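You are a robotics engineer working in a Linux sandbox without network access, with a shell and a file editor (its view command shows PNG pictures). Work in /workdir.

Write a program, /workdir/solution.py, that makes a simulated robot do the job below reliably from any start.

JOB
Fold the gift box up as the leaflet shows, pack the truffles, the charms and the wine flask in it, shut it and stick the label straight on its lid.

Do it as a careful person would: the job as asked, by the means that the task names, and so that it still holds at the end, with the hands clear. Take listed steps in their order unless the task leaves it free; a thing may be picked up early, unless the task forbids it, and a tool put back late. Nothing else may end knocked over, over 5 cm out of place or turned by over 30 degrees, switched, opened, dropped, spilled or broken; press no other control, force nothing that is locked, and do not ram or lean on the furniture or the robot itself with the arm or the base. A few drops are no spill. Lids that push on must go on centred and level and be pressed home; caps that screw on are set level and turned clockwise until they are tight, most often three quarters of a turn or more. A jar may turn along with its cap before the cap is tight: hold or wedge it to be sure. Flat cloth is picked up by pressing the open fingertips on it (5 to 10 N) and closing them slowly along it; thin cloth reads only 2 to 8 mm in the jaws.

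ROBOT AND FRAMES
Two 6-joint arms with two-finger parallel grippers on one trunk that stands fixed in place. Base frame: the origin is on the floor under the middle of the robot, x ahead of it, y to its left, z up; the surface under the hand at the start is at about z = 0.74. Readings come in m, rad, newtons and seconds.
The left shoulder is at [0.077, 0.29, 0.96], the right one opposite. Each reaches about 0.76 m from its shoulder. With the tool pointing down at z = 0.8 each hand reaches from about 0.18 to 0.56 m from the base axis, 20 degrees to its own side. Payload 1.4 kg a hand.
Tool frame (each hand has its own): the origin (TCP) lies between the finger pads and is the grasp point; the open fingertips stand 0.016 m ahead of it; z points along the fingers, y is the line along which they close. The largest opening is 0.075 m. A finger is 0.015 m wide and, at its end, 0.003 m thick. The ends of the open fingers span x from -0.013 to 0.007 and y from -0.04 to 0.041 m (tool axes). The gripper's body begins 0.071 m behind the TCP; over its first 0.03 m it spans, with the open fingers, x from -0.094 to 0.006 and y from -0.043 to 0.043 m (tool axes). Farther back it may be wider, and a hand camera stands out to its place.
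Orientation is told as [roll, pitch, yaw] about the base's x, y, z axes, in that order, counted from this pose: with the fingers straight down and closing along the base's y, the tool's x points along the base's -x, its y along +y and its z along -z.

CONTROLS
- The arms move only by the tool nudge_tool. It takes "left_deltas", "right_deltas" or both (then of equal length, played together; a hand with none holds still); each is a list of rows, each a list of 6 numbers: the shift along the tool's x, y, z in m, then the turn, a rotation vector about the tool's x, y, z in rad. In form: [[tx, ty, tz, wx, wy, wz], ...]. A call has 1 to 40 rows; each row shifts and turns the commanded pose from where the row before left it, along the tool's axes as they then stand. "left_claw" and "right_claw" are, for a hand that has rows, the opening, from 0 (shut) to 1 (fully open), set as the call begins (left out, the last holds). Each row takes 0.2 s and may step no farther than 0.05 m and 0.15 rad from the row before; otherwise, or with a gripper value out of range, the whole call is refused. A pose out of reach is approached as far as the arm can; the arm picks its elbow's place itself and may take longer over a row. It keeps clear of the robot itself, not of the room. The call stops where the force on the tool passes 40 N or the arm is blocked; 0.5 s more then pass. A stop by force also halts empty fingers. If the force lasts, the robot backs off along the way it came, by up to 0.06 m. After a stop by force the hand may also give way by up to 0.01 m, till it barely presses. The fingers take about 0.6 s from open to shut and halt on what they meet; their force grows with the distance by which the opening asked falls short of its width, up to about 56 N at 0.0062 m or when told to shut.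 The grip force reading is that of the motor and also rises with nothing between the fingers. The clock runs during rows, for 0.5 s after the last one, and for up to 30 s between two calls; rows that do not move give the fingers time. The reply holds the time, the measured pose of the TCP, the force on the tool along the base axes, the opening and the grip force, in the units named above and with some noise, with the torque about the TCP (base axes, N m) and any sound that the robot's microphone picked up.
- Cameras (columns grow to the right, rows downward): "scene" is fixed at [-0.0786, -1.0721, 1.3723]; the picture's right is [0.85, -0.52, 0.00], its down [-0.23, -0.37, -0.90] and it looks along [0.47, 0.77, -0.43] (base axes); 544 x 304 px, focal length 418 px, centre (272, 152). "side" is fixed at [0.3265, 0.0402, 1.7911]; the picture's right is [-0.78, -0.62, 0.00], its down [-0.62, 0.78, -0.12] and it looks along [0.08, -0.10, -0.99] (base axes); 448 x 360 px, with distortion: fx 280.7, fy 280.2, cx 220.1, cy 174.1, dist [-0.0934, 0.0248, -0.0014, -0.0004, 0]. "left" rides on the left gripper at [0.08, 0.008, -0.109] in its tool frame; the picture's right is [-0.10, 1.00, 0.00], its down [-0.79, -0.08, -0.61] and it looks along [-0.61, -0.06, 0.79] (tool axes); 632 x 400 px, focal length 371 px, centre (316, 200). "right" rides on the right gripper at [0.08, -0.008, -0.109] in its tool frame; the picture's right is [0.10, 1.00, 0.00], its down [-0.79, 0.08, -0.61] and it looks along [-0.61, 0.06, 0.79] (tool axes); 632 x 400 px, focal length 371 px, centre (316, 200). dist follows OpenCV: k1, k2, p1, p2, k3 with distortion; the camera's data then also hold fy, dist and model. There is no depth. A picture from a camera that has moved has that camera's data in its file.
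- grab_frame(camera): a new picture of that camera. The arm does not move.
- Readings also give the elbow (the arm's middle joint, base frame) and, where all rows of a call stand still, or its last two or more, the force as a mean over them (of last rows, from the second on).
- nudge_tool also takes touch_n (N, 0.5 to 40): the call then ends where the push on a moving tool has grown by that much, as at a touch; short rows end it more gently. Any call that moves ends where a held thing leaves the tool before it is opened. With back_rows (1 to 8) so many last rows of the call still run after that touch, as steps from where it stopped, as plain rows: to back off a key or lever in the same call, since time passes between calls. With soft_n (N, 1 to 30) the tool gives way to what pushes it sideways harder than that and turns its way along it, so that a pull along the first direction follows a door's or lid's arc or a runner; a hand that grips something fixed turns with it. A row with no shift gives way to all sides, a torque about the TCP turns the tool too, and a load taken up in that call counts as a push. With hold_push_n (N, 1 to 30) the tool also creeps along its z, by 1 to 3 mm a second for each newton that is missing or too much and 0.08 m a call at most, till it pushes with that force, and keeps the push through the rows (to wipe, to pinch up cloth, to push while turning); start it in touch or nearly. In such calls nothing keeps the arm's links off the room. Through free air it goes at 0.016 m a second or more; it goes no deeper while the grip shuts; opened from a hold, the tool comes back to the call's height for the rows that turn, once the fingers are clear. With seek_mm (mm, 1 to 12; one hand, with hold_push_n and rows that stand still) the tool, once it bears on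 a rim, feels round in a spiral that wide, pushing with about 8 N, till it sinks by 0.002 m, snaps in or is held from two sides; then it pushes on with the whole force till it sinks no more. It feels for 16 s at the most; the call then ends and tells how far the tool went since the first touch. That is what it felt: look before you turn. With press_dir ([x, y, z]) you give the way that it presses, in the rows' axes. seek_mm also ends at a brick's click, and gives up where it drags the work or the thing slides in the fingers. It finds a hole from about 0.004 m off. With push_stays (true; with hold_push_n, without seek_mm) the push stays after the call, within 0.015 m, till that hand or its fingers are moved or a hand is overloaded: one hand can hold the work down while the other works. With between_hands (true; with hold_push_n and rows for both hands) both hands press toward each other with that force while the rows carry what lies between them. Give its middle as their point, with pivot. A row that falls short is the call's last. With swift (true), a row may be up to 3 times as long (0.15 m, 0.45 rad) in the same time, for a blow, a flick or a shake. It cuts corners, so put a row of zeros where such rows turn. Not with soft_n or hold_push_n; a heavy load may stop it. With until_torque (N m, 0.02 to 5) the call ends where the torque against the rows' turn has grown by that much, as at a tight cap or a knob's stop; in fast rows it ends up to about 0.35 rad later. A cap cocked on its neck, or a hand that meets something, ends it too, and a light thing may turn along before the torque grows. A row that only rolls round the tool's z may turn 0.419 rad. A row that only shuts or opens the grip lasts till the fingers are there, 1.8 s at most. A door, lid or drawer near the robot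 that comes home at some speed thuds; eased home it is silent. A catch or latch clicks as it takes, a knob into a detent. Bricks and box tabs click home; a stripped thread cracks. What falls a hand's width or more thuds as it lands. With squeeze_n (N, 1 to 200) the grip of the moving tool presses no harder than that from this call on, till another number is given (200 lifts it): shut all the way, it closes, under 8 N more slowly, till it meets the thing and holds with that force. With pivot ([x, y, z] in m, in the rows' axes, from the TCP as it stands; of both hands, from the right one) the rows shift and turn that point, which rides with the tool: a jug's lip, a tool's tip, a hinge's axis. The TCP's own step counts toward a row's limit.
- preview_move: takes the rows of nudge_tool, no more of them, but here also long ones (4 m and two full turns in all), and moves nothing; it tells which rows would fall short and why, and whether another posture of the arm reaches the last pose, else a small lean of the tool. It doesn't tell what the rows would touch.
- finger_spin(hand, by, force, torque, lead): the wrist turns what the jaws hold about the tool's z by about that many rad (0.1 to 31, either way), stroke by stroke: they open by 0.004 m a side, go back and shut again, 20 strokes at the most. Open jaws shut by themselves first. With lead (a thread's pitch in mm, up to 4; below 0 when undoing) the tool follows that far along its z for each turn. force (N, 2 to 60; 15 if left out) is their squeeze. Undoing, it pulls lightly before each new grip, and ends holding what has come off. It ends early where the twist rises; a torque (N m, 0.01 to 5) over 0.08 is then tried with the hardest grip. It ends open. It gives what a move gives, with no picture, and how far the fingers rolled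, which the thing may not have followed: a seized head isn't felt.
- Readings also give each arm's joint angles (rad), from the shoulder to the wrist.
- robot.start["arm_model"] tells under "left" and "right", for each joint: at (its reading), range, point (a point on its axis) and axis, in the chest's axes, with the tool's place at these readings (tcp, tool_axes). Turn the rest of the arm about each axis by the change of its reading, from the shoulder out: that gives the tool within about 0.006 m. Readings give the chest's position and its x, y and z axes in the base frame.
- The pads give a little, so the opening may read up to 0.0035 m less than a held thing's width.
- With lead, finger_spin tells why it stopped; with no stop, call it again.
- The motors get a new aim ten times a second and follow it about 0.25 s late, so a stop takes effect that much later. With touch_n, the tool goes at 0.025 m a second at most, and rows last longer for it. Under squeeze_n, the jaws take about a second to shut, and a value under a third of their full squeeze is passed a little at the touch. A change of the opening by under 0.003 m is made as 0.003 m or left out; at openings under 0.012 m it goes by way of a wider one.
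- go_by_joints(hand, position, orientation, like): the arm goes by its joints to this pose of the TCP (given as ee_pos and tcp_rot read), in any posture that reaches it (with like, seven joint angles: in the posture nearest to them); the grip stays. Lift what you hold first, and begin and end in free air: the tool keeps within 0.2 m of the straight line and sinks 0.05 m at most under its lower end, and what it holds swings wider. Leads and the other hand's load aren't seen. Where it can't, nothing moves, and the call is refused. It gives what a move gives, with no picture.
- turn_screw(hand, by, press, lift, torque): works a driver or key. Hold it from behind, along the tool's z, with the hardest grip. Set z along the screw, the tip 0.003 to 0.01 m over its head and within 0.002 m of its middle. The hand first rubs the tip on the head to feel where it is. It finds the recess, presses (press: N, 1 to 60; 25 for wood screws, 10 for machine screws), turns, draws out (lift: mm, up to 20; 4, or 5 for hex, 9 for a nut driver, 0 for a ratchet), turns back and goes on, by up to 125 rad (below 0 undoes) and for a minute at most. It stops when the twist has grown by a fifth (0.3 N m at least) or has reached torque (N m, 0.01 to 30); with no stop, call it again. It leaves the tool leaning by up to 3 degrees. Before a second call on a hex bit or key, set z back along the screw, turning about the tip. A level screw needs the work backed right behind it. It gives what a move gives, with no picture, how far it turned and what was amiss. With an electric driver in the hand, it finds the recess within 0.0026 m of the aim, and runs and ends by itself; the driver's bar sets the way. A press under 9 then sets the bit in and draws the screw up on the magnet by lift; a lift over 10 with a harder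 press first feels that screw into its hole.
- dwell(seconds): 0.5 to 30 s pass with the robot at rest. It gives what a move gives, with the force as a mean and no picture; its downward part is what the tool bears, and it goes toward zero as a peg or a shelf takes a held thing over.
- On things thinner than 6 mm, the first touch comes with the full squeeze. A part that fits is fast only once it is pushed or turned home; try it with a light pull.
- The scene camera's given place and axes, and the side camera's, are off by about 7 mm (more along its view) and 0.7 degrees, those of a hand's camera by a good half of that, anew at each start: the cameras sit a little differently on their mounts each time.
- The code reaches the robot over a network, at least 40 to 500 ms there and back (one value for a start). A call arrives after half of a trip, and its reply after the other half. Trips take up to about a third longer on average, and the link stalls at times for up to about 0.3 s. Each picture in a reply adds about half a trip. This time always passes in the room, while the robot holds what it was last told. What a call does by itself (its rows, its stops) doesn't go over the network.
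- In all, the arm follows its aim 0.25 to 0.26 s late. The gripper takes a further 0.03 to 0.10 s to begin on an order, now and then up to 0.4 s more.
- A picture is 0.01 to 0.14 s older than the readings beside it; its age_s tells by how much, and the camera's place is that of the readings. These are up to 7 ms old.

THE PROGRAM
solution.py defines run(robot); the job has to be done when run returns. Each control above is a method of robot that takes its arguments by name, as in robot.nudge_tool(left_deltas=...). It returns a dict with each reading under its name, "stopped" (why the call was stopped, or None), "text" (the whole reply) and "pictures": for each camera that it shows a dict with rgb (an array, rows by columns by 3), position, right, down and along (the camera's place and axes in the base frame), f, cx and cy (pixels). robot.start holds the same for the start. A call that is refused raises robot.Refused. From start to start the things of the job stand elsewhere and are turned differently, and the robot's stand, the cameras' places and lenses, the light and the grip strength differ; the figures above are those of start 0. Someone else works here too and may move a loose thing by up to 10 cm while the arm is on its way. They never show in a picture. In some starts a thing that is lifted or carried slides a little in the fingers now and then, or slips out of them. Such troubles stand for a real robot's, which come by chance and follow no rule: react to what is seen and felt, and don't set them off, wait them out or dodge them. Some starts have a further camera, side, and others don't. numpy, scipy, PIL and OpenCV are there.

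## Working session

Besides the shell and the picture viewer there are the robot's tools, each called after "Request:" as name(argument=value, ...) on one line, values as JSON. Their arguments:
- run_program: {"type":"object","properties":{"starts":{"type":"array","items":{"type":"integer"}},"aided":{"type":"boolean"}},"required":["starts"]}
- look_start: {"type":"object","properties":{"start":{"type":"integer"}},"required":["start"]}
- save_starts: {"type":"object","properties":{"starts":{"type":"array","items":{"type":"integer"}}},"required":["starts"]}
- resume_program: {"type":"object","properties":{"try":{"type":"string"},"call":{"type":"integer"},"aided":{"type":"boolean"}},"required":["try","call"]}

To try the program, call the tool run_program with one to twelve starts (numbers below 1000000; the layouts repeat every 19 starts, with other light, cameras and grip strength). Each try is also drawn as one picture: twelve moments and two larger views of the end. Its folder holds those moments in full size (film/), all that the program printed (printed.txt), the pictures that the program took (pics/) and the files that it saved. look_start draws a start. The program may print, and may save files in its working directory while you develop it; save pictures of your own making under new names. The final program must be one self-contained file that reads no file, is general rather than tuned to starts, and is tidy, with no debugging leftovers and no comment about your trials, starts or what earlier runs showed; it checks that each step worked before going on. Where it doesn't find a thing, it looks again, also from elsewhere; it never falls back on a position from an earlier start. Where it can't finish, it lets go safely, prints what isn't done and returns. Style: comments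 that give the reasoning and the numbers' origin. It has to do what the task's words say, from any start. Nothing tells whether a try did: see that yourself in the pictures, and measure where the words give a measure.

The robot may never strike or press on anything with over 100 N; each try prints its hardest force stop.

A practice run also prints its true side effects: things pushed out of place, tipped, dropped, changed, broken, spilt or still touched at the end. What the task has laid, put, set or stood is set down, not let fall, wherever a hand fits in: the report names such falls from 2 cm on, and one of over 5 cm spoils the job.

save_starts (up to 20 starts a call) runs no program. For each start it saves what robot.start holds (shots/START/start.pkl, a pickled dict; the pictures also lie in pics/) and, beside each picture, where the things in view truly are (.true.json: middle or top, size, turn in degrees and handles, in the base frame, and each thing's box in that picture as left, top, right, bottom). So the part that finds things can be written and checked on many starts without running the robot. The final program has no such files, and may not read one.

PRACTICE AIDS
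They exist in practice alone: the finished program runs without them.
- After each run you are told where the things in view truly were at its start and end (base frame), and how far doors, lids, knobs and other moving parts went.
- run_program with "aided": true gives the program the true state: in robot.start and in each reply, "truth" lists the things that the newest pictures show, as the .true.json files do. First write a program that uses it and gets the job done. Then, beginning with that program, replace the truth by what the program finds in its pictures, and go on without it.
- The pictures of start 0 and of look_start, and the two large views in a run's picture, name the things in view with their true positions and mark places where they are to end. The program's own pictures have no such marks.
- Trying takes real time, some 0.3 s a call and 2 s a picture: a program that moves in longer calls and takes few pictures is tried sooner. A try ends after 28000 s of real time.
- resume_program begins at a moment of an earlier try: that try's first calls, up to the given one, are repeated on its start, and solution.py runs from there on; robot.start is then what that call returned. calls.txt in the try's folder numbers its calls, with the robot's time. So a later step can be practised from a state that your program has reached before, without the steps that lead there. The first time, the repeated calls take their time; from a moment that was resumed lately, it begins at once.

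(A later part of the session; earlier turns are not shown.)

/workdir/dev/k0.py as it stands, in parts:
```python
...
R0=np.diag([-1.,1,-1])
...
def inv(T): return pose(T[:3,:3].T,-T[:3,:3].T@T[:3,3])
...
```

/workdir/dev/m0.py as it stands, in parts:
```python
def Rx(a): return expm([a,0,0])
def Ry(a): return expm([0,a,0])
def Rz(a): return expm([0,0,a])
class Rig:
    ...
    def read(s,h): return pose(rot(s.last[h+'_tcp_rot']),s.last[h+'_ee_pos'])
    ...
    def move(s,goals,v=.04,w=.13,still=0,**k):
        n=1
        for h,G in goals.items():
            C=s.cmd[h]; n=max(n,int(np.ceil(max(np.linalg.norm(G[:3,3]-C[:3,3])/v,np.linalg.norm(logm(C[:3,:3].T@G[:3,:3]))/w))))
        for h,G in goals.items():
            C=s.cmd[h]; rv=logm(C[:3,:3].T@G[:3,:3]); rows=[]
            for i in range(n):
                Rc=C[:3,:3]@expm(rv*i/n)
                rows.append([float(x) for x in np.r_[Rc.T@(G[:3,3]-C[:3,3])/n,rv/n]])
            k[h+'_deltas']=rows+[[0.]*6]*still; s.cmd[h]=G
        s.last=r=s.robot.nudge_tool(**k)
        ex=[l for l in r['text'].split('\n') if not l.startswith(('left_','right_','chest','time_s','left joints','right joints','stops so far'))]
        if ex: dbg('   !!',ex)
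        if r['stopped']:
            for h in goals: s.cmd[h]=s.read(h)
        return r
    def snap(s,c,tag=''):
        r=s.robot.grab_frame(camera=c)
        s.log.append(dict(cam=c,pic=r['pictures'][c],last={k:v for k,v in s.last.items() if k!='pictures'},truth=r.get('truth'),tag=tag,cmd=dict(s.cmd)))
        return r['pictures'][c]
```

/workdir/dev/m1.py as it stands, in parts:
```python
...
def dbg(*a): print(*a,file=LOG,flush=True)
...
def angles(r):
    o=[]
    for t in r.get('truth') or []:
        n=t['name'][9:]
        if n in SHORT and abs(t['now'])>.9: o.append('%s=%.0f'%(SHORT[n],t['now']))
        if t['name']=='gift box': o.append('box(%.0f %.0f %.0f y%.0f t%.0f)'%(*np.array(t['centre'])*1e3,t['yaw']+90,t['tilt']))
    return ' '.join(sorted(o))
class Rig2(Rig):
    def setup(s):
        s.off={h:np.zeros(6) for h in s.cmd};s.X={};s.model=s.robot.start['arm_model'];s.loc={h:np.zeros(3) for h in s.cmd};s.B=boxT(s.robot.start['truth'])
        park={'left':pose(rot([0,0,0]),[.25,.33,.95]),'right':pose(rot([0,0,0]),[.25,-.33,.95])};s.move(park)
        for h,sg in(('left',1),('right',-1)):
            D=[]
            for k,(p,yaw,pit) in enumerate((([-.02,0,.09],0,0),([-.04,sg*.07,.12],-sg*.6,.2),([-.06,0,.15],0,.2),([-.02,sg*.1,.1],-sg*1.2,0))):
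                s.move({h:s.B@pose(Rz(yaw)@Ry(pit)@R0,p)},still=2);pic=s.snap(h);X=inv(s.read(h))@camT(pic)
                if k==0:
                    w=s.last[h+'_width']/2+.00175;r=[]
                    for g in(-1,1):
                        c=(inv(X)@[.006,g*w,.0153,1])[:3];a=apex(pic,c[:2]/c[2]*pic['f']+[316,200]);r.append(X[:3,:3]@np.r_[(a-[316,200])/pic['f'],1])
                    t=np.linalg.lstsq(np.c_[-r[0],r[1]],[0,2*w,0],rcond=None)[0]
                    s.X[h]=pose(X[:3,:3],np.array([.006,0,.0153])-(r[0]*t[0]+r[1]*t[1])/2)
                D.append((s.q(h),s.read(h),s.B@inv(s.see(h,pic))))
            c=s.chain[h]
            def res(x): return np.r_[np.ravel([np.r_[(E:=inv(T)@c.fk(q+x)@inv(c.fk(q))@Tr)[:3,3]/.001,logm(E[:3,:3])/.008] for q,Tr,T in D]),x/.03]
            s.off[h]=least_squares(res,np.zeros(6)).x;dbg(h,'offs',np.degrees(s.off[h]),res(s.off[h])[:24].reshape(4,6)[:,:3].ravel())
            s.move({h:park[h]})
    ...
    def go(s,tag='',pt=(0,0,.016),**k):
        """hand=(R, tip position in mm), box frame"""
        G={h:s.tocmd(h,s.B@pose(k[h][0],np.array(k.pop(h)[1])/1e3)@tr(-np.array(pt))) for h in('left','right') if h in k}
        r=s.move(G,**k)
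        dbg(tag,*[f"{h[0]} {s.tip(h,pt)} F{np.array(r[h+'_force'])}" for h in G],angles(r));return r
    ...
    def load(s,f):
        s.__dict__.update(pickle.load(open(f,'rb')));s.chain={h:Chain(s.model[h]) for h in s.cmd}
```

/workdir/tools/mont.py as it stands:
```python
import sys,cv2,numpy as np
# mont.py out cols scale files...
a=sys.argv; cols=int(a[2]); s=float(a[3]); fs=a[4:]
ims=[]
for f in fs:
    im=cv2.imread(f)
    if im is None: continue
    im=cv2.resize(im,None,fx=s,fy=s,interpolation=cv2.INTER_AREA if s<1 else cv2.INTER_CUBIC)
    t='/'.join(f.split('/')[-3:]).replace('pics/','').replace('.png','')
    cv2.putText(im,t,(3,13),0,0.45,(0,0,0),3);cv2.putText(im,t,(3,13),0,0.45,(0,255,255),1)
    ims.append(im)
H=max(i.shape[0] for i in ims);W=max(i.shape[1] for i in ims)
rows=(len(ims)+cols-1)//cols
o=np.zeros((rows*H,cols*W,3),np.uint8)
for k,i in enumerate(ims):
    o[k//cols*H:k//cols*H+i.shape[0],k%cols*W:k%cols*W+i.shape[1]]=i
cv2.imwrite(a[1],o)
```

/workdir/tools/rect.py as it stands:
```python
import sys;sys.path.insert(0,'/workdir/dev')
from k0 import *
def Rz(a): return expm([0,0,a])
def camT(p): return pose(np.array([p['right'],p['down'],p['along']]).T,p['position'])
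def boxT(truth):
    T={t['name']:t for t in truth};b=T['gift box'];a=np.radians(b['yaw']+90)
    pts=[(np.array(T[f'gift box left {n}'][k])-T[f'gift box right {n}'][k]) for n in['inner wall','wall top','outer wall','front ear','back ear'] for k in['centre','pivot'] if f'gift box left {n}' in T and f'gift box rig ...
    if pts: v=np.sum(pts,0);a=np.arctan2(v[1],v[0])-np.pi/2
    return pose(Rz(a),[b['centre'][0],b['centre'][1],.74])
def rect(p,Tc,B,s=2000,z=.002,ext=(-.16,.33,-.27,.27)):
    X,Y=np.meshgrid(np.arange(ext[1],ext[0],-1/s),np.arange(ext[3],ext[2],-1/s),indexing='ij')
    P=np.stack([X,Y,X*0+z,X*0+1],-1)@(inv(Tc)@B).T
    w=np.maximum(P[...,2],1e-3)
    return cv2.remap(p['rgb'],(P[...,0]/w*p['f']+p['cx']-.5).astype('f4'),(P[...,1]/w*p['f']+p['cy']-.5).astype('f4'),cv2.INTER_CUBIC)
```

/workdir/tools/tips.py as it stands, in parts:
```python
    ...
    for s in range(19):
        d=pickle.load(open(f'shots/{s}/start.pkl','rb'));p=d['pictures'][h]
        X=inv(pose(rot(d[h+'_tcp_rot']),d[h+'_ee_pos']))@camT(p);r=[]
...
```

Request:
run_program(starts=[18], aided=true)

```text
start 18: the program ran to its end; ended at 114 s after 83 calls; force stops 0; side effects: gift box is still touched; picture: runs/007_start18/film.png
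truly, at the start (base frame, m): gift box middle [0.342, -0.058, 0.741], turned -115.0 degrees; truffles middle [0.371, 0.358, 0.753], turned -83.0 degrees; gift box inside top [0.346, -0.06, 0.743], turned -115.0 degrees; charms middle [0.287, 0.347, 0.753], turned -83.0 degrees; wine flask middle [0.455, 0.369, 0.755], turned 7.0 degrees; label middle [0.316, -0.41, 0.815], turned -82.0 degrees; gift box front wall middle [0.259, -0.019, 0.741], turned to 0.0 degrees (shut 90.0, open 0.0); gift box right front ear middle [0.211, -0.123, 0.741], turned to -0.0 degrees (shut 90.0, open 0.0); gift box right outer wall middle [0.287, -0.175, 0.741], turned to -0.0 degrees (shut 90.0, open 0.0); door lever middle [-0.011, 0.622, 1.021], turned to -0.0 degrees (shut 0.0, open 40.0); gift box right wall top middle [0.27, -0.21, 0.741], turned to 0.0 degrees (shut 90.0, open 0.0); gift box back wall middle [0.425, -0.098, 0.741], turned to -0.0 degrees (shut 90.0, open 0.0); gift box right inner wall middle [0.254, -0.244, 0.741], turned to 0.0 degrees (shut 90.0, open 0.0); gift box right back ear middle [0.375, -0.201, 0.741], turned to 0.0 degrees (shut 90.0, open 0.0); gift box left front ear middle [0.31, 0.085, 0.741], turned to -0.0 degrees (shut 90.0, open 0.0); gift box left outer wall middle [0.397, 0.058, 0.741], turned to -0.0 degrees (shut 90.0, open 0.0)
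truly, at the end (base frame, m): gift box middle [0.342, -0.057, 0.741], turned -115.0 degrees; truffles middle [0.371, 0.358, 0.753], turned -83.0 degrees; gift box inside top [0.345, -0.059, 0.743], turned -115.0 degrees; charms middle [0.287, 0.347, 0.753], turned -83.0 degrees; wine flask middle [0.455, 0.369, 0.755], turned 7.0 degrees; label middle [0.316, -0.41, 0.815], turned -82.0 degrees; gift box back wall middle [0.425, -0.096, 0.741], turned to 0.0 degrees (shut 90.0, open 0.0); gift box left inner wall middle [0.43, 0.129, 0.743], turned to 0.9 degrees (shut 90.0, open 0.0); gift box front wall middle [0.259, -0.017, 0.741], turned to 0.0 degrees (shut 90.0, open 0.0); gift box right outer wall middle [0.286, -0.173, 0.742], turned to 0.0 degrees (shut 90.0, open 0.0); gift box left wall top middle [0.414, 0.095, 0.742], turned to 0.7 degrees (shut 90.0, open 0.0); gift box right back ear middle [0.374, -0.2, 0.742], turned to 0.0 degrees (shut 90.0, open 0.0); gift box right front ear middle [0.21, -0.122, 0.742], turned to 0.0 degrees (shut 90.0, open 0.0); gift box right wall top middle [0.27, -0.208, 0.742], turned to -0.0 degrees (shut 90.0, open 0.0); gift box left outer wall middle [0.397, 0.06, 0.741], turned to 0.0 degrees (shut 90.0, open 0.0); gift box left back ear middle [0.473, 0.008, 0.742], turned to 0.0 degrees (shut 90.0, open 0.0)
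truly, parts that move: gift box front wall turns from 90 (shut) to 0 (open) degrees: 0 at the start, 0 to 0 on the way, 0 at the end; gift box right front ear turns from 90 (shut) to 0 (open) degrees: -0 at the start, -0 to -0 on the way, 0 at the end; gift box right outer wall turns from 90 (shut) to 0 (open) degrees: -0 at the start, -0 to -0 on the way, 0 at the end; door lever turns from 0 (shut) to 40 (open) degrees: -0 at the start, -0 to -0 on the way, -0 at the end; gift box right wall top turns from 90 (shut) to 0 (open) degrees: 0 at the start, 0 to 0 on the way, -0 at the end; gift box back wall turns from 90 (shut) to 0 (open) degrees: -0 at the start, -0 to -0 on the way, 0 at the end; gift box right inner wall turns from 90 (shut) to 0 (open) degrees: 0 at the start, 0 to 0 on the way, -0 at the end; gift box right back ear turns from 90 (shut) to 0 (open) degrees: 0 at the start, 0 to 0 on the way, 0 at the end
```

```bash
cd /workdir; tail -n +11 runs/007*/dbg.txt | grep -v '^ l'
```

```text
SAVED state at call 20
 r [  0.1 -20.0  40.2] F[-1.7 -0.4  1.4] box(342 -58 741 y-25 t0)
R z4 r [  0.3 -20.3   3.6] F[-0.8  0.8  1.3] box(342 -58 741 y-25 t0)
R z-6 r [ -1.8 -20.2  -1.5] F[-0.9 -3.9 13.6] box(342 -58 741 y-25 t0)
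R z-12 r [ -2.2 -20.5  -2.7] F[-0.2 -8.5 26.3] box(342 -58 741 y-25 t0)
L5 z-7 l [ -0.9 255.7  -4.9] F[1.3 0.1 2.2] box(342 -58 741 y-25 t0)
L5 y238 l [ -0.1 245.9  -5.1] F[-0.6  1.4  0.6] box(342 -58 741 y-25 t0)
L5 y228 l [ -0.1 238.9  -4.5] F[3.1 4.0 3.3] box(342 -58 741 y-25 t0)
L5 z0 l [ -0.1 239.5   0.1] F[ 1.8  3.8 -1.9] box(342 -58 741 y-25 t0) lo=1
L5 z6 l [ -0.1 239.3   6.2] F[ 1.7  3.6 -1.2] box(342 -58 741 y-25 t0) li=1 lo=2 lt=1
L5 z14 l [  0.2 238.9  14.3] F[ 2.9  1.9 -0.9] box(342 -58 741 y-25 t0) li=3 lo=4 lt=3
L20 z-7 l [ -0.1 255.7  -4.7] F[-0.5  1.0  4.1] box(342 -58 741 y-25 t0)
L20 y238 l [  0.6 251.5  -4.9] F[1.5 4.6 5.6] box(342 -58 741 y-25 t0)
L20 y228 l [  1.0 245.2  -4.8] F[1.2 3.6 5.0] box(342 -58 741 y-25 t0)
L20 z0 l [  1.2 241.2  -2.1] F[ 0.9  3.5 -0.5] box(342 -58 741 y-25 t0)
L20 z6 l [  1.3 241.2   3.6] F[ 0.8  3.1 -0.8] box(342 -58 741 y-25 t0) lo=2 lt=1
L20 z14 l [  1.2 240.8  11.6] F[ 1.1  2.3 -0.4] box(342 -58 741 y-25 t0) li=2 lo=4 lt=3
L35 z-7 l [ -0.4 255.3  -4.1] F[-1.8 -0.1  2.7] box(342 -57 741 y-25 t0)
L35 y238 l [  0.7 251.6  -4.7] F[5.6 6.6 9.1] box(342 -57 741 y-25 t0)
L35 y228 l [  1.0 250.1  -4.9] F[ 6.3  7.9 12.0] box(342 -57 741 y-25 t0)
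L35 z0 l [  2.0 242.5  -3.4] F[1.6 4.7 0.9] box(342 -57 741 y-25 t0)
L35 z6 l [  2.1 242.5   0.0] F[ 4.9  4.7 -1.4] box(342 -57 741 y-25 t0) lo=1
L35 z14 l [  2.3 242.4   8.5] F[ 3.5  3.1 -1.1] box(342 -57 741 y-25 t0) li=2 lo=3 lt=2
L50 z-7 l [ -0.5 256.5  -3.9] F[-2.9  0.1  2.6] box(342 -57 741 y-25 t0) li=1
L50 y238 l [  1.5 247.5  -4.3] F[7.6 5.9 7.3] box(342 -57 741 y-25 t0) li=1
L50 y228 l [  2.2 241.5  -4.6] F[ 8.4  9.5 11.0] box(342 -57 741 y-25 t0) li=1
L50 z0 l [  2.6 241.9  -3.5] F[4.2 7.6 3.1] box(342 -57 741 y-25 t0) li=1
L50 z6 l [  2.7 242.7  -1.8] F[ 1.5  4.7 -0.8] box(342 -57 741 y-25 t0) li=1
L50 z14 l [  3.0 242.5   4.9] F[ 2.4  5.2 -0.6] box(342 -57 741 y-25 t0) li=2 lo=2 lt=2
UNREACH left 0.014 [  3.9  69.0  44.0  88.0  44.5 -31.4]
L30 z-7 l [ -0.2 255.9  -5.3] F[-1.4 -0.2  2.9] box(342 -57 741 y-25 t0) li=1 lt=1
L30 y238 l [  0.9 252.5  -5.9] F[ 7.0  7.4 10.9] box(342 -57 741 y-25 t0) li=1 lt=1
L30 y228 l [  1.3 243.9  -5.8] F[6.8 7.3 9.8] box(342 -57 741 y-25 t0) li=1 lt=1
L30 z0 l [  1.6 244.3  -4.4] F[3.7 6.4 1.9] box(342 -57 741 y-25 t0) li=1 lt=1
L30 z6 l [  1.5 244.5  -1.3] F[ 1.4  6.2 -1.2] box(342 -57 741 y-25 t0) li=1 lt=1
L30 z14 l [  1.9 244.2   6.8] F[ 2.2  5.6 -0.6] box(342 -57 741 y-25 t0) li=3 lo=2 lt=3
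```

```bash
cd /workdir
cat > dev/e5.py <<'E'
def run(robot):
    g=Rig2(robot);g.load('/workdir/runs/007_start18/state.pkl')
    RR=Rz(.9)@Rx(.2)@Ry(-.3)@R0
    g.go(right=(RR,[40,-60,40]),right_claw=0,still=2)
    for z in(4,-5): g.go(f'R z{z}',right=(RR,[40,-60,z]),v=.01,still=2)
    R=Ry(-np.radians(20))@Rz(-np.pi/2)@R0;pt=(0,-.0375,.016);Y=45
    g.go(left=(R,[-140,Y,80]),pt=pt,left_claw=1,still=2)
    g.go(left=(R,[-140,Y,10]),pt=pt,v=.02)
    g.go('down',left=(R,[-140,Y,-5]),pt=pt,v=.004,still=2)
    g.go('in',left=(R,[-116,Y,-4]),pt=pt,v=.003,still=2);g.snap('left')
    def arc(a,r): a=np.radians(a);return [-56.5-r*np.cos(a),Y,r*np.sin(a)]
    for a in(5,15,25,35,45): g.go(f'a{a}',left=(R,arc(a,60)),pt=pt,v=.003,still=1)
    g.snap('left')
    for a in(45,60,75,90,110,130,150):
        Ra=Ry(np.radians(max(-20,min(a-90-25,10))))@Rz(-np.pi/2)@R0
        if a>=110: pt=(0,0,.016)
        k=dict(left_claw=0) if a==110 else {}
        if k: g.go('close',left=(Ra,arc(40,75)),pt=pt,still=3,**k)
        g.go(f'push{a}',left=(Ra,arc(a,55)),pt=pt,v=.008,still=1)
        g.go(f'  rel',left=(Ra,arc(a-45,55) if a>50 else arc(10,62)),pt=pt,v=.01,still=3)
    g.snap('left');g.snap('scene')
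    r=robot.dwell(seconds=20);dbg(angles(r))
E
cat dev/k0.py dev/m0.py dev/m1.py dev/e5.py > solution.py; sed -n 17,22p runs/007_start18/calls.txt
```

```text
17 26.2 s nudge_tool
18 26.3 s grab_frame
19 28.3 s nudge_tool
20 30.9 s nudge_tool
21 32.6 s nudge_tool
22 33.8 s nudge_tool
```

Request:
resume_program(try="007_start18", call=19, aided=true)

```text
start 18: the program ran to its end; ended at 102 s after 32 calls; force stops 0; side effects: gift box is still touched; picture: runs/008_start18/film.png
truly, at the start (base frame, m): gift box middle [0.342, -0.058, 0.741], turned -115.0 degrees; truffles middle [0.371, 0.358, 0.753], turned -83.0 degrees; gift box inside top [0.346, -0.06, 0.743], turned -115.0 degrees; charms middle [0.287, 0.347, 0.753], turned -83.0 degrees; wine flask middle [0.455, 0.369, 0.755], turned 7.0 degrees; label middle [0.316, -0.41, 0.815], turned -82.0 degrees; gift box front wall middle [0.259, -0.019, 0.741], turned to 0.0 degrees (shut 90.0, open 0.0); gift box right front ear middle [0.211, -0.123, 0.741], turned to -0.0 degrees (shut 90.0, open 0.0); gift box right outer wall middle [0.287, -0.175, 0.741], turned to -0.0 degrees (shut 90.0, open 0.0); door lever middle [-0.011, 0.622, 1.021], turned to -0.0 degrees (shut 0.0, open 40.0); gift box right wall top middle [0.27, -0.21, 0.741], turned to 0.0 degrees (shut 90.0, open 0.0); gift box back wall middle [0.425, -0.098, 0.741], turned to -0.0 degrees (shut 90.0, open 0.0); gift box right inner wall middle [0.254, -0.244, 0.741], turned to 0.0 degrees (shut 90.0, open 0.0); gift box right back ear middle [0.375, -0.201, 0.741], turned to 0.0 degrees (shut 90.0, open 0.0); gift box left front ear middle [0.31, 0.085, 0.741], turned to -0.0 degrees (shut 90.0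, open 0.0); gift box left outer wall middle [0.397, 0.058, 0.741], turned to -0.0 degrees (shut 90.0, open 0.0)
truly, at the end (base frame, m): gift box middle [0.342, -0.057, 0.741], turned -115.0 degrees; truffles middle [0.371, 0.358, 0.753], turned -83.0 degrees; gift box inside top [0.346, -0.059, 0.743], turned -115.0 degrees; charms middle [0.287, 0.347, 0.753], turned -83.0 degrees; wine flask middle [0.455, 0.369, 0.755], turned 7.0 degrees; label middle [0.316, -0.41, 0.815], turned -82.0 degrees; gift box right back ear middle [0.375, -0.2, 0.742], turned to 0.0 degrees (shut 90.0, open 0.0); gift box right outer wall middle [0.287, -0.174, 0.742], turned to 0.0 degrees (shut 90.0, open 0.0); gift box back wall middle [0.426, -0.097, 0.741], turned to 0.0 degrees (shut 90.0, open 0.0); gift box right wall top middle [0.271, -0.209, 0.742], turned to -0.0 degrees (shut 90.0, open 0.0); gift box right front ear middle [0.211, -0.123, 0.741], turned to 0.0 degrees (shut 90.0, open 0.0); gift box right inner wall middle [0.254, -0.244, 0.742], turned to -0.0 degrees (shut 90.0, open 0.0); gift box front wall middle [0.26, -0.018, 0.742], turned to -0.0 degrees (shut 90.0, open 0.0); gift box right lid wing middle [0.461, -0.233, 0.741], turned to 0.0 degrees (shut 90.0, open 0.0); gift box lid middle [0.507, -0.135, 0.742], turned to -0.0 degrees (shut 90.0, open 0.0); gift box left front ear middle [0.31, 0.086, 0.742], turned to -0.0 degrees (shut 90.0, open 0.0)
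truly, parts that move: gift box front wall turns from 90 (shut) to 0 (open) degrees: 0 at the start, 0 to 0 on the way, -0 at the end; gift box right front ear turns from 90 (shut) to 0 (open) degrees: -0 at the start, -0 to -0 on the way, 0 at the end; gift box right outer wall turns from 90 (shut) to 0 (open) degrees: -0 at the start, -0 to -0 on the way, 0 at the end; door lever turns from 0 (shut) to 40 (open) degrees: -0 at the start, -0 to -0 on the way, -0 at the end; gift box right wall top turns from 90 (shut) to 0 (open) degrees: 0 at the start, 0 to 0 on the way, -0 at the end; gift box back wall turns from 90 (shut) to 0 (open) degrees: -0 at the start, -0 to -0 on the way, 0 at the end; gift box right inner wall turns from 90 (shut) to 0 (open) degrees: 0 at the start, 0 to 0 on the way, -0 at the end; gift box right back ear turns from 90 (shut) to 0 (open) degrees: 0 at the start, 0 to 0 on the way, 0 at the end
```

```bash
cd /workdir; cat runs/008*/dbg.txt | grep -v '^ l'
```

```text
 r [ 39.0 -59.9  39.3] F[-1.2 -0.4  1.3] box(342 -58 741 y-25 t0)
R z4 r [ 40.3 -60.6   3.8] F[-0.2 -0.4  1.0] box(342 -58 741 y-25 t0)
R z-5 r [ 38.6 -59.7   0.1] F[-2.8 -4.3 20.1] box(342 -58 741 y-25 t0)
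   !! ["left hand out of reach, approached as far as the arm can: row 1 (row 1: the arm would meet the robot's body; short by 0.012 m and 0.0 rad)"]
   !! ["left hand out of reach, approached as far as the arm can: row 1 (row 1: the arm would meet the robot's body; short by 0.003 m and 0.0 rad)"]
down l [-139.3   45.7   76.7] F[-0.1 -0.6  0.9] box(342 -58 741 y-25 t0)
in l [-114.8   45.2   76.8] F[-1.0  1.3 -0.5] box(342 -58 741 y-25 t0)
a5 l [-115.6   45.3   84.7] F[ 0.0 -0.9 -1.1] box(342 -58 741 y-25 t0)
a15 l [-113.9   45.5   94.6] F[ 0.6 -0.6 -0.4] box(342 -58 741 y-25 t0)
a25 l [-110.9   45.4  104.1] F[-0.3 -0.4 -0.7] box(342 -58 741 y-25 t0)
a35 l [-104.6   45.7  113.2] F[-0.4  0.4 -0.5] box(342 -58 741 y-25 t0)
a45 l [-98.8  45.9 121.4] F[-0.8  1.5 -0.2] box(342 -58 741 y-25 t0)
push45 l [-96.0  46.4 118.0] F[-0.9  1.1  0.5] box(342 -58 741 y-25 t0)
  rel l [-117.7   45.8   91.0] F[-0.1 -0.9  0.5] box(342 -58 741 y-25 t0)
push60 l [-83.9  45.7 126.2] F[-0.8  0.7  0.5] box(342 -58 741 y-25 t0)
  rel l [-109.8   45.9   94.2] F[ 0.5 -2.2 -0.3] box(342 -58 741 y-25 t0)
push75 l [-70.9  46.3 131.8] F[-1.4  1.0  0.1] box(342 -58 741 y-25 t0)
  rel l [-103.8   46.2  106.1] F[ 0.1 -1.3  0.6] box(342 -58 741 y-25 t0)
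push90 l [-55.2  45.8 133.0] F[-2.0  1.8 -1.0] box(342 -58 741 y-25 t0)
  rel l [-95.0  46.0 116.9] F[ 0.6 -2.1 -0.4] box(342 -58 741 y-25 t0)
close l [-113.2   46.2  128.0] F[-0.9  1.9 -0.8] box(342 -58 741 y-25 t0)
push110 l [-36.5  45.8 128.9] F[-2.5  2.0 -1.3] box(342 -58 741 y-25 t0)
  rel l [-79.3  45.6 126.6] F[ 1.5 -1.3  1.0] box(342 -58 741 y-25 t0)
push130 l [-19.2  45.6 117.5] F[-2.5  3.2  0.3] box(342 -58 741 y-25 t0)
  rel l [-59.5  46.2 129.9] F[ 1.3 -2.4 -0.2] box(342 -58 741 y-25 t0)
   !! ['left hand out of reach, approached as far as the arm can: row 4 (row 4: the arm would meet the other arm; short by 0.006 m and 0.0 rad)']
push150 l [-38.3  44.5 118.7] F[-2.0  2.2 -0.1] box(342 -58 741 y-25 t0)
  rel l [-73.3  45.5 144.5] F[ 1.7 -2.2  0.7] box(342 -58 741 y-25 t0)
box(342 -57 741 y-25 t0)
```

```bash
cd /workdir
python3 - <<'E'
import sys;sys.path.insert(0,'tools')
from rect import *
o=[]
for s in range(19):
    p=pickle.load(open(f'shots/{s}/start.pkl','rb'))['pictures']['side'];k=300
    X,Y=np.meshgrid(np.arange(1.0,0.05,-1/k),np.arange(.6,-.65,-1/k),indexing='ij')
    P=(np.stack([X,Y,X*0+.74,X*0+1],-1)@inv(camT(p)).T)[...,:3]
    uv=cv2.projectPoints(P.reshape(-1,3),np.zeros(3),np.zeros(3),np.array([[p['f'],0,p['cx']],[0,p['fy'],p['cy']],[0,0,1]]),p['dist'])[0].reshape(*X.shape,2).astype('f4')
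    im=cv2.remap(p['rgb'],uv[...,0],uv[...,1],cv2.INTER_CUBIC)
    for x in(.2,.3,.6,.7): cv2.line(im,(0,int((1-x)*k)),(25,int((1-x)*k)),(0,255,0));cv2.line(im,(170,int((1-x)*k)),(190,int((1-x)*k)),(0,255,0))
    cv2.putText(im,str(s),(5,20),0,.7,(255,255,0),2);o.append(im)
o.append(o[0]*0)
cv2.imwrite('v/a.png',np.vstack([np.hstack(o[i:i+5]) for i in range(0,20,5)])[...,::-1])
E
```

```text
Traceback (most recent call last):
  File "<stdin>", line 8, in <module>
cv2.error: OpenCV(4.12.0) /io/opencv/modules/calib3d/src/calibration_base.cpp:1490: error: (-215:Assertion failed) npoints >= 0 && (depth == CV_32F || depth == CV_64F) in function 'projectPoints'
```

View /workdir/v/a.png

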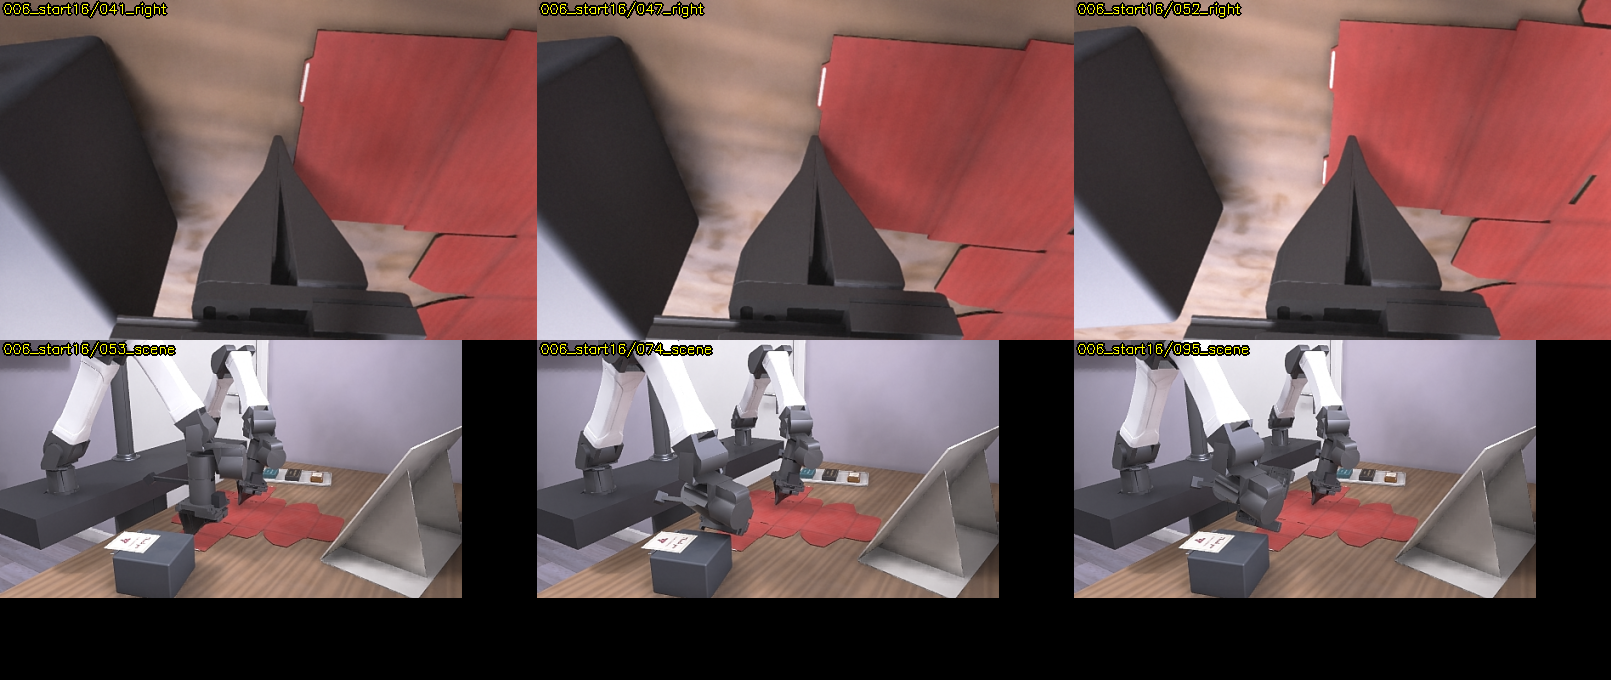

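```bash
cd /workdir; python3 - <<'E'
import sys;sys.path.insert(0,'tools')
from rect import *
o=[]
for s in range(19):
    p=pickle.load(open(f'shots/{s}/start.pkl','rb'))['pictures']['side'];k=300
    X,Y=np.meshgrid(np.arange(1.0,0.05,-1/k),np.arange(.6,-.65,-1/k),indexing='ij')
    P=(np.stack([X,Y,X*0+.74,X*0+1],-1)@inv(camT(p)).T)[...,:3].copy()
    uv=cv2.projectPoints(P.reshape(-1,3),np.zeros(3),np.zeros(3),np.array([[p['f'],0,p['cx']],[0,p['fy'],p['cy']],[0,0,1]]),p['dist'])[0].reshape(*X.shape,2).astype('f4')
    im=cv2.remap(p['rgb'],uv[...,0],uv[...,1],cv2.INTER_CUBIC)
    for x in(.2,.3,.6,.7): cv2.line(im,(0,int((1-x)*k)),(25,int((1-x)*k)),(0,255,0));cv2.line(im,(170,int((1-x)*k)),(190,int((1-x)*k)),(0,255,0))
    cv2.putText(im,str(s),(5,20),0,.7,(255,255,0),2);o.append(im)
o.append(o[0]*0)
cv2.imwrite('v/a.png',np.vstack([np.hstack(o[i:i+5]) for i in range(0,20,5)])[...,::-1]);print('ok')
E
```

```text
ok
```

View /workdir/v/a.png

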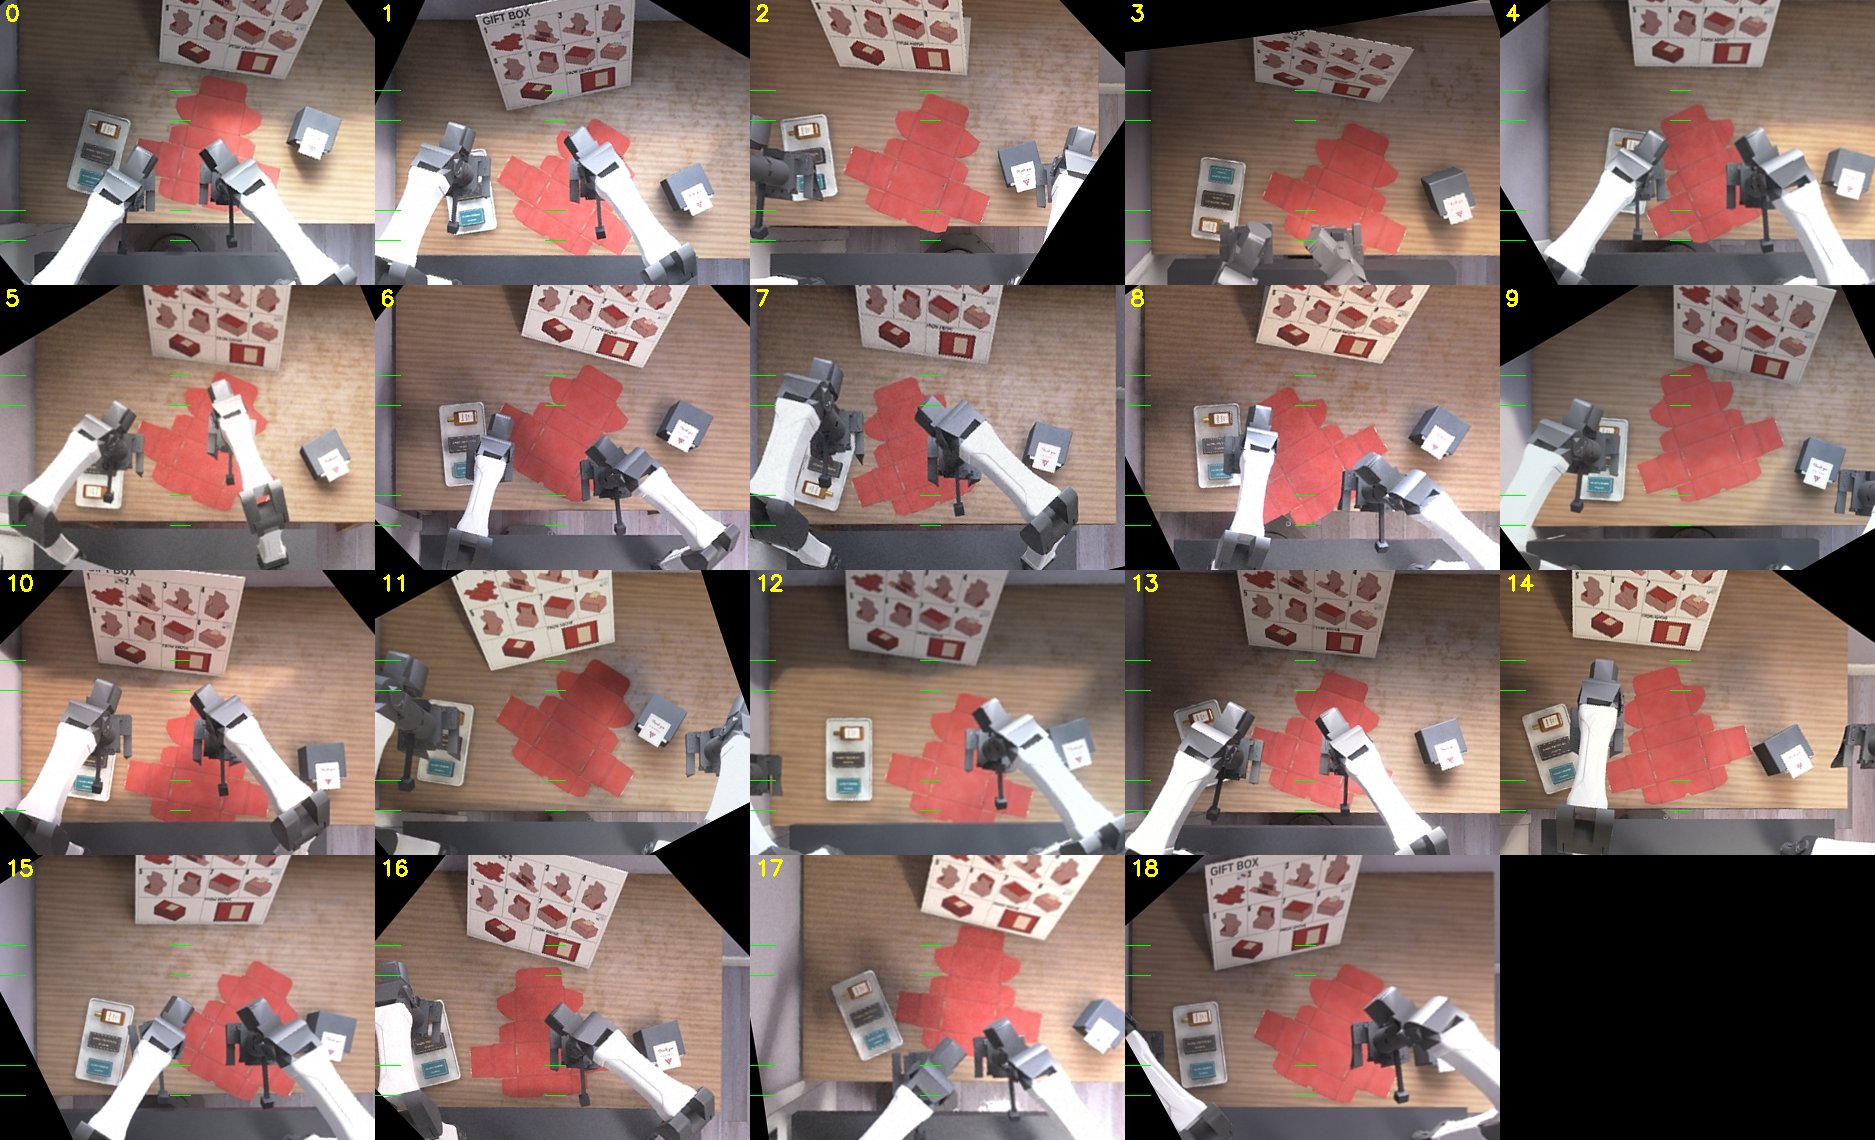

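```bash
cd /workdir
sed -i "s#g.load('/workdir/runs/007_start18/state.pkl')#g.setup();g.save()#; s#RR=Rz(.9)@Rx(.2)@Ry(-.3)@R0#RR=Rz(.9)@Ry(-.6)@R0#; s#\[40,-60,#[30,-70,#g; s#Y=45#Y=60#" dev/e5.py; cat dev/k0.py dev/m0.py dev/m1.py dev/e5.py > solution.py
```

```text
(no output)
```

Request:
run_program(starts=[0], aided=true)

```text
start 0: the program ran to its end; ended at 115 s after 51 calls; force stops 1, the hardest at 44 N; side effects: gift box is still touched; picture: runs/009_start0/film.png
truly, at the start (base frame, m): gift box middle [0.431, -0.088, 0.741], turned -102.0 degrees; truffles middle [0.476, 0.268, 0.753], turned -105.0 degrees; gift box inside top [0.435, -0.089, 0.743], turned -102.0 degrees; charms middle [0.394, 0.29, 0.753], turned -105.0 degrees; wine flask middle [0.558, 0.246, 0.755], turned -15.0 degrees; label middle [0.502, -0.408, 0.815], turned -110.0 degrees; gift box front wall middle [0.341, -0.069, 0.741], turned to 0.0 degrees (shut 90.0, open 0.0); gift box right front ear middle [0.319, -0.182, 0.741], turned to -0.0 degrees (shut 90.0, open 0.0); gift box left front ear middle [0.366, 0.043, 0.741], turned to -0.0 degrees (shut 90.0, open 0.0); gift box right outer wall middle [0.404, -0.214, 0.741], turned to -0.0 degrees (shut 90.0, open 0.0); gift box left inner wall middle [0.474, 0.114, 0.741], turned to 0.0 degrees (shut 90.0, open 0.0); gift box right wall top middle [0.396, -0.252, 0.741], turned to 0.0 degrees (shut 90.0, open 0.0); gift box left wall top middle [0.466, 0.076, 0.741], turned to 0.0 degrees (shut 90.0, open 0.0); gift box left outer wall middle [0.458, 0.038, 0.741], turned to -0.0 degrees (shut 90.0, open 0.0); gift box back wall middle [0.521, -0.107, 0.741], turned to -0.0 degrees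 (shut 90.0, open 0.0); gift box right inner wall middle [0.388, -0.29, 0.741], turned to 0.0 degrees (shut 90.0, open 0.0)
truly, at the end (base frame, m): gift box middle [0.432, -0.09, 0.741], turned -98.0 degrees; truffles middle [0.476, 0.268, 0.753], turned -105.0 degrees; gift box inside top [0.436, -0.091, 0.743], turned -98.0 degrees; charms middle [0.394, 0.29, 0.753], turned -105.0 degrees; wine flask middle [0.558, 0.246, 0.755], turned -15.0 degrees; label middle [0.502, -0.408, 0.815], turned -110.0 degrees; gift box right outer wall middle [0.416, -0.218, 0.741], turned to 0.0 degrees (shut 90.0, open 0.0); gift box right back ear middle [0.507, -0.216, 0.742], turned to 0.0 degrees (shut 90.0, open 0.0); gift box right wall top middle [0.41, -0.257, 0.742], turned to -0.0 degrees (shut 90.0, open 0.0); gift box left outer wall middle [0.449, 0.038, 0.742], turned to 0.0 degrees (shut 90.0, open 0.0); gift box left front ear middle [0.358, 0.036, 0.742], turned to 0.1 degrees (shut 90.0, open 0.0); gift box back wall middle [0.524, -0.102, 0.741], turned to 0.0 degrees (shut 90.0, open 0.0); gift box front wall middle [0.342, -0.078, 0.742], turned to 0.0 degrees (shut 90.0, open 0.0); gift box right front ear middle [0.328, -0.193, 0.742], turned to 0.0 degrees (shut 90.0, open 0.0); gift box left wall top middle [0.454, 0.076, 0.742], turned to -0.0 degrees (shut 90.0, open 0.0); gift box right inner wall middle [0.405, -0.295, 0.742], turned to -0.0 degrees (shut 90.0, open 0.0)
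truly, parts that move: gift box front wall turns from 90 (shut) to 0 (open) degrees: 0 at the start, -0.1 to 0.1 on the way, 0 at the end; gift box right front ear turns from 90 (shut) to 0 (open) degrees: -0 at the start, -0 to -0 on the way, 0 at the end; gift box left front ear turns from 90 (shut) to 0 (open) degrees: -0 at the start, -0 to 0.1 on the way, 0.1 at the end; gift box right outer wall turns from 90 (shut) to 0 (open) degrees: -0 at the start, -0 to -0 on the way, 0 at the end; gift box left inner wall turns from 90 (shut) to 0 (open) degrees: 0 at the start, 0 to 0 on the way, 0 at the end; gift box right wall top turns from 90 (shut) to 0 (open) degrees: 0 at the start, 0 to 0 on the way, -0 at the end; gift box left wall top turns from 90 (shut) to 0 (open) degrees: 0 at the start, 0 to 0 on the way, -0 at the end; gift box left outer wall turns from 90 (shut) to 0 (open) degrees: -0 at the start, -0 to 0.1 on the way, 0 at the end
```

```bash
cd /workdir; tail -n +11 runs/009*/dbg.txt | grep -v '^ l'
```

```text
  see 131 0.38
  see 89 0.30
right offs [ 1.0  1.1 -0.8 -0.4  2.2  3.7] [ -0.2 -10.1  -2.7  -1.0   1.5   0.7  -1.2   6.0  -0.4  -2.4   1.5   2.0]
SAVED state at call 20
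 r [ 29.4 -71.3  39.5] F[-2.1 -0.4  0.4] box(431 -88 741 y-12 t0)
R z4 r [ 30.2 -70.2   4.8] F[-1.4  0.0  1.2] box(431 -88 741 y-12 t0)
R z-5 r [ 32.0 -68.5   0.7] F[-5.3 -2.7 15.0] box(433 -87 741 y-12 t0)
   !! ['stopped in row 4 (left hand): the force on the tool passed its limit at 44 N (the readings are from after the stop); the commanded pose is now the measured one']
down l [-131.5   70.2    1.5] F[1.7 3.3 6.5] box(432 -90 742 y-8 t0)
in l [-128.2   73.1    0.6] F[-5.5  3.4 11.6] box(432 -90 742 y-8 t0)
a5 l [-119.3   62.4    2.7] F[-0.7 -1.3 -0.6] box(432 -90 741 y-8 t0)
a15 l [-115.9   59.9   13.7] F[-0.3  0.4 -0.4] box(432 -90 741 y-8 t0)
a25 l [-112.5   60.0   23.2] F[-0.5 -0.5  0.0] box(432 -90 741 y-8 t0)
a35 l [-108.1   60.0   32.3] F[-1.1  0.4 -1.5] box(432 -90 741 y-8 t0)
a45 l [-100.9   60.1   40.6] F[-1.2  1.3  0.2] box(432 -90 741 y-8 t0)
push45 l [-97.7  60.2  38.6] F[-1.7  1.0  0.2] box(432 -90 741 y-8 t0)
  rel l [-120.1   59.3   10.5] F[-0.7  0.1  0.1] box(432 -90 741 y-8 t0)
push60 l [-85.5  59.0  47.0] F[-2.5  1.9 -0.3] box(432 -90 741 y-8 t0)
  rel l [-112.2   58.7   13.9] F[-0.3  0.2  0.6] box(432 -90 741 y-8 t0)
push75 l [-72.6  59.3  52.3] F[-2.2  1.8  0.4] box(432 -90 741 y-8 t0)
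  rel l [-106.9   60.3   25.4] F[ 1.1 -1.9 -1.2] box(432 -90 741 y-8 t0)
push90 l [-58.8  60.0  53.9] F[-1.5  1.9  0.4] box(432 -90 741 y-8 t0)
  rel l [-99.1  60.2  37.0] F[ 2.1 -1.6 -0.6] box(432 -90 741 y-8 t0)
close l [-116.2   60.2   48.2] F[ 0.0  0.3 -0.1] box(432 -90 741 y-8 t0)
push110 l [-40.3  59.9  50.0] F[-1.6  1.7  0.5] box(432 -90 741 y-8 t0)
  rel l [-83.0  60.7  47.0] F[ 2.2 -0.9 -0.2] box(432 -90 741 y-8 t0)
UNREACH left 0.021 [ 44.2  71.7  34.4  77.4  84.7 -58.1]
push130 l [-25.8  61.2  34.2] F[-3.0  2.5 -0.1] box(432 -90 741 y-8 t0)
  rel l [-64.9  60.2  52.4] F[ 2.1 -1.7  0.3] box(432 -90 741 y-8 t0)
UNREACH left 0.017 [ 43.5  89.2   2.0  88.0  84.8 -58.8]
push150 l [-0.6 51.8 17.9] F[-2.0  1.5  1.0] box(432 -90 741 y-8 t0)
UNREACH left 0.002 [ 45.5  78.8  17.1  88.0  84.5 -56.9]
  rel l [-28.9  55.2  47.2] F[ 3.6  0.5 -0.2] box(432 -90 741 y-8 t0)
box(432 -90 741 y-8 t0)
```

```bash
cd /workdir; head -11 runs/009*/dbg.txt; python3 tools/mont.py v/a.png 3 0.7 $(ls runs/009_start0/pics/0[0-9][0-9]_left.png | head -7 | tail -6); sed -n 20,28p runs/009_start0/calls.txt
```

```text
   !! ['left hand out of reach, approached as far as the arm can: row 12 (row 12: joint 4 at its end (1 is at the shoulder); short by 0.037 m and 0.017 rad)']
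  see 63 0.35
   !! ['left hand out of reach, approached as far as the arm can: row 2 (row 2: joint 4 at its end (1 is at the shoulder); short by 0.015 m and 0.122 rad)']
  see 65 0.25
   !! ['left hand out of reach, approached as far as the arm can: row 1 (row 1: joint 4 at its end (1 is at the shoulder); short by 0.009 m and 0.052 rad)']
  see 68 0.47
  see 117 0.38
left offs [ 1.1  0.9 -0.4 -0.5  3.2  1.5] [ 1.7 -0.5  0.7 -2.6 -0.8 -1.6  0.1 -0.3 -1.3  1.2  0.6  2.0]
  see 55 0.43
  see 111 0.38
  see 131 0.38
20 32.5 s nudge_tool
21 34.5 s nudge_tool
22 35.8 s nudge_tool
23 39.8 s nudge_tool
24 41.4 s nudge_tool
25 45.4 s nudge_tool
26 48.4 s nudge_tool
27 48.6 s grab_frame
28 50.5 s nudge_tool
```

View /workdir/v/a.png

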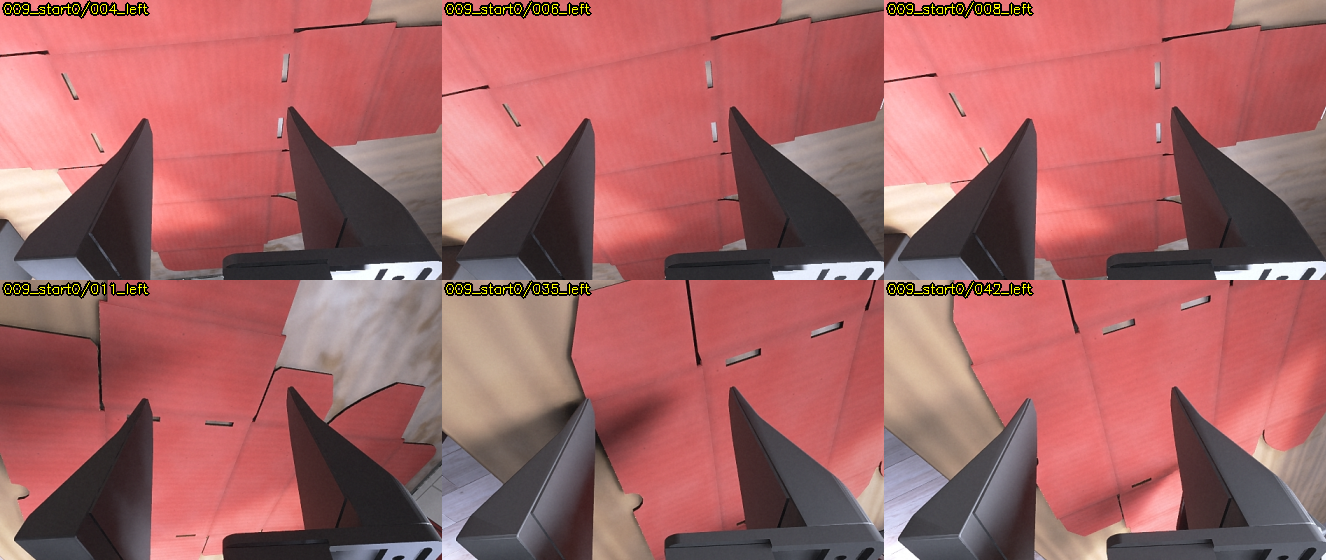

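```bash
cd /workdir; python3 - <<'E'
s=open('dev/m0.py').read()
s=s.replace("        if r['stopped']:\n            for h in goals: s.cmd[h]=s.read(h)\n","        for h in goals:\n            if r['stopped'] or h+' hand out of reach' in r['text']: s.cmd[h]=s.read(h)\n")
open('dev/m0.py','w').write(s)
s=open('dev/m1.py').read()
s=s.replace("(([-.02,0,.09],0,0),([-.04,sg*.07,.12],-sg*.6,.2),([-.06,0,.15],0,.2),([-.02,sg*.1,.1],-sg*1.2,0))","(([-.03,0,.09],0,-.1),([-.04,sg*.1,.12],-sg*.6,0),([-.07,0,.15],0,0),([-.02,sg*.12,.1],-sg*1.2,0))")
open('dev/m1.py','w').write(s)
s=open('dev/e5.py').read()
s=s.replace("R=Ry(-np.radians(20))","R=Ry(-np.radians(10))").replace("max(-20,min(a-90-25,10))","max(-10,min(a-90-25,10))").replace("[-140,Y,10]),pt=pt,v=.02","[-140,Y,10]),pt=pt,v=.015")
open('dev/e5.py','w').write(s)
E
cat dev/k0.py dev/m0.py dev/m1.py dev/e5.py > solution.py
```

```text
(no output)
```

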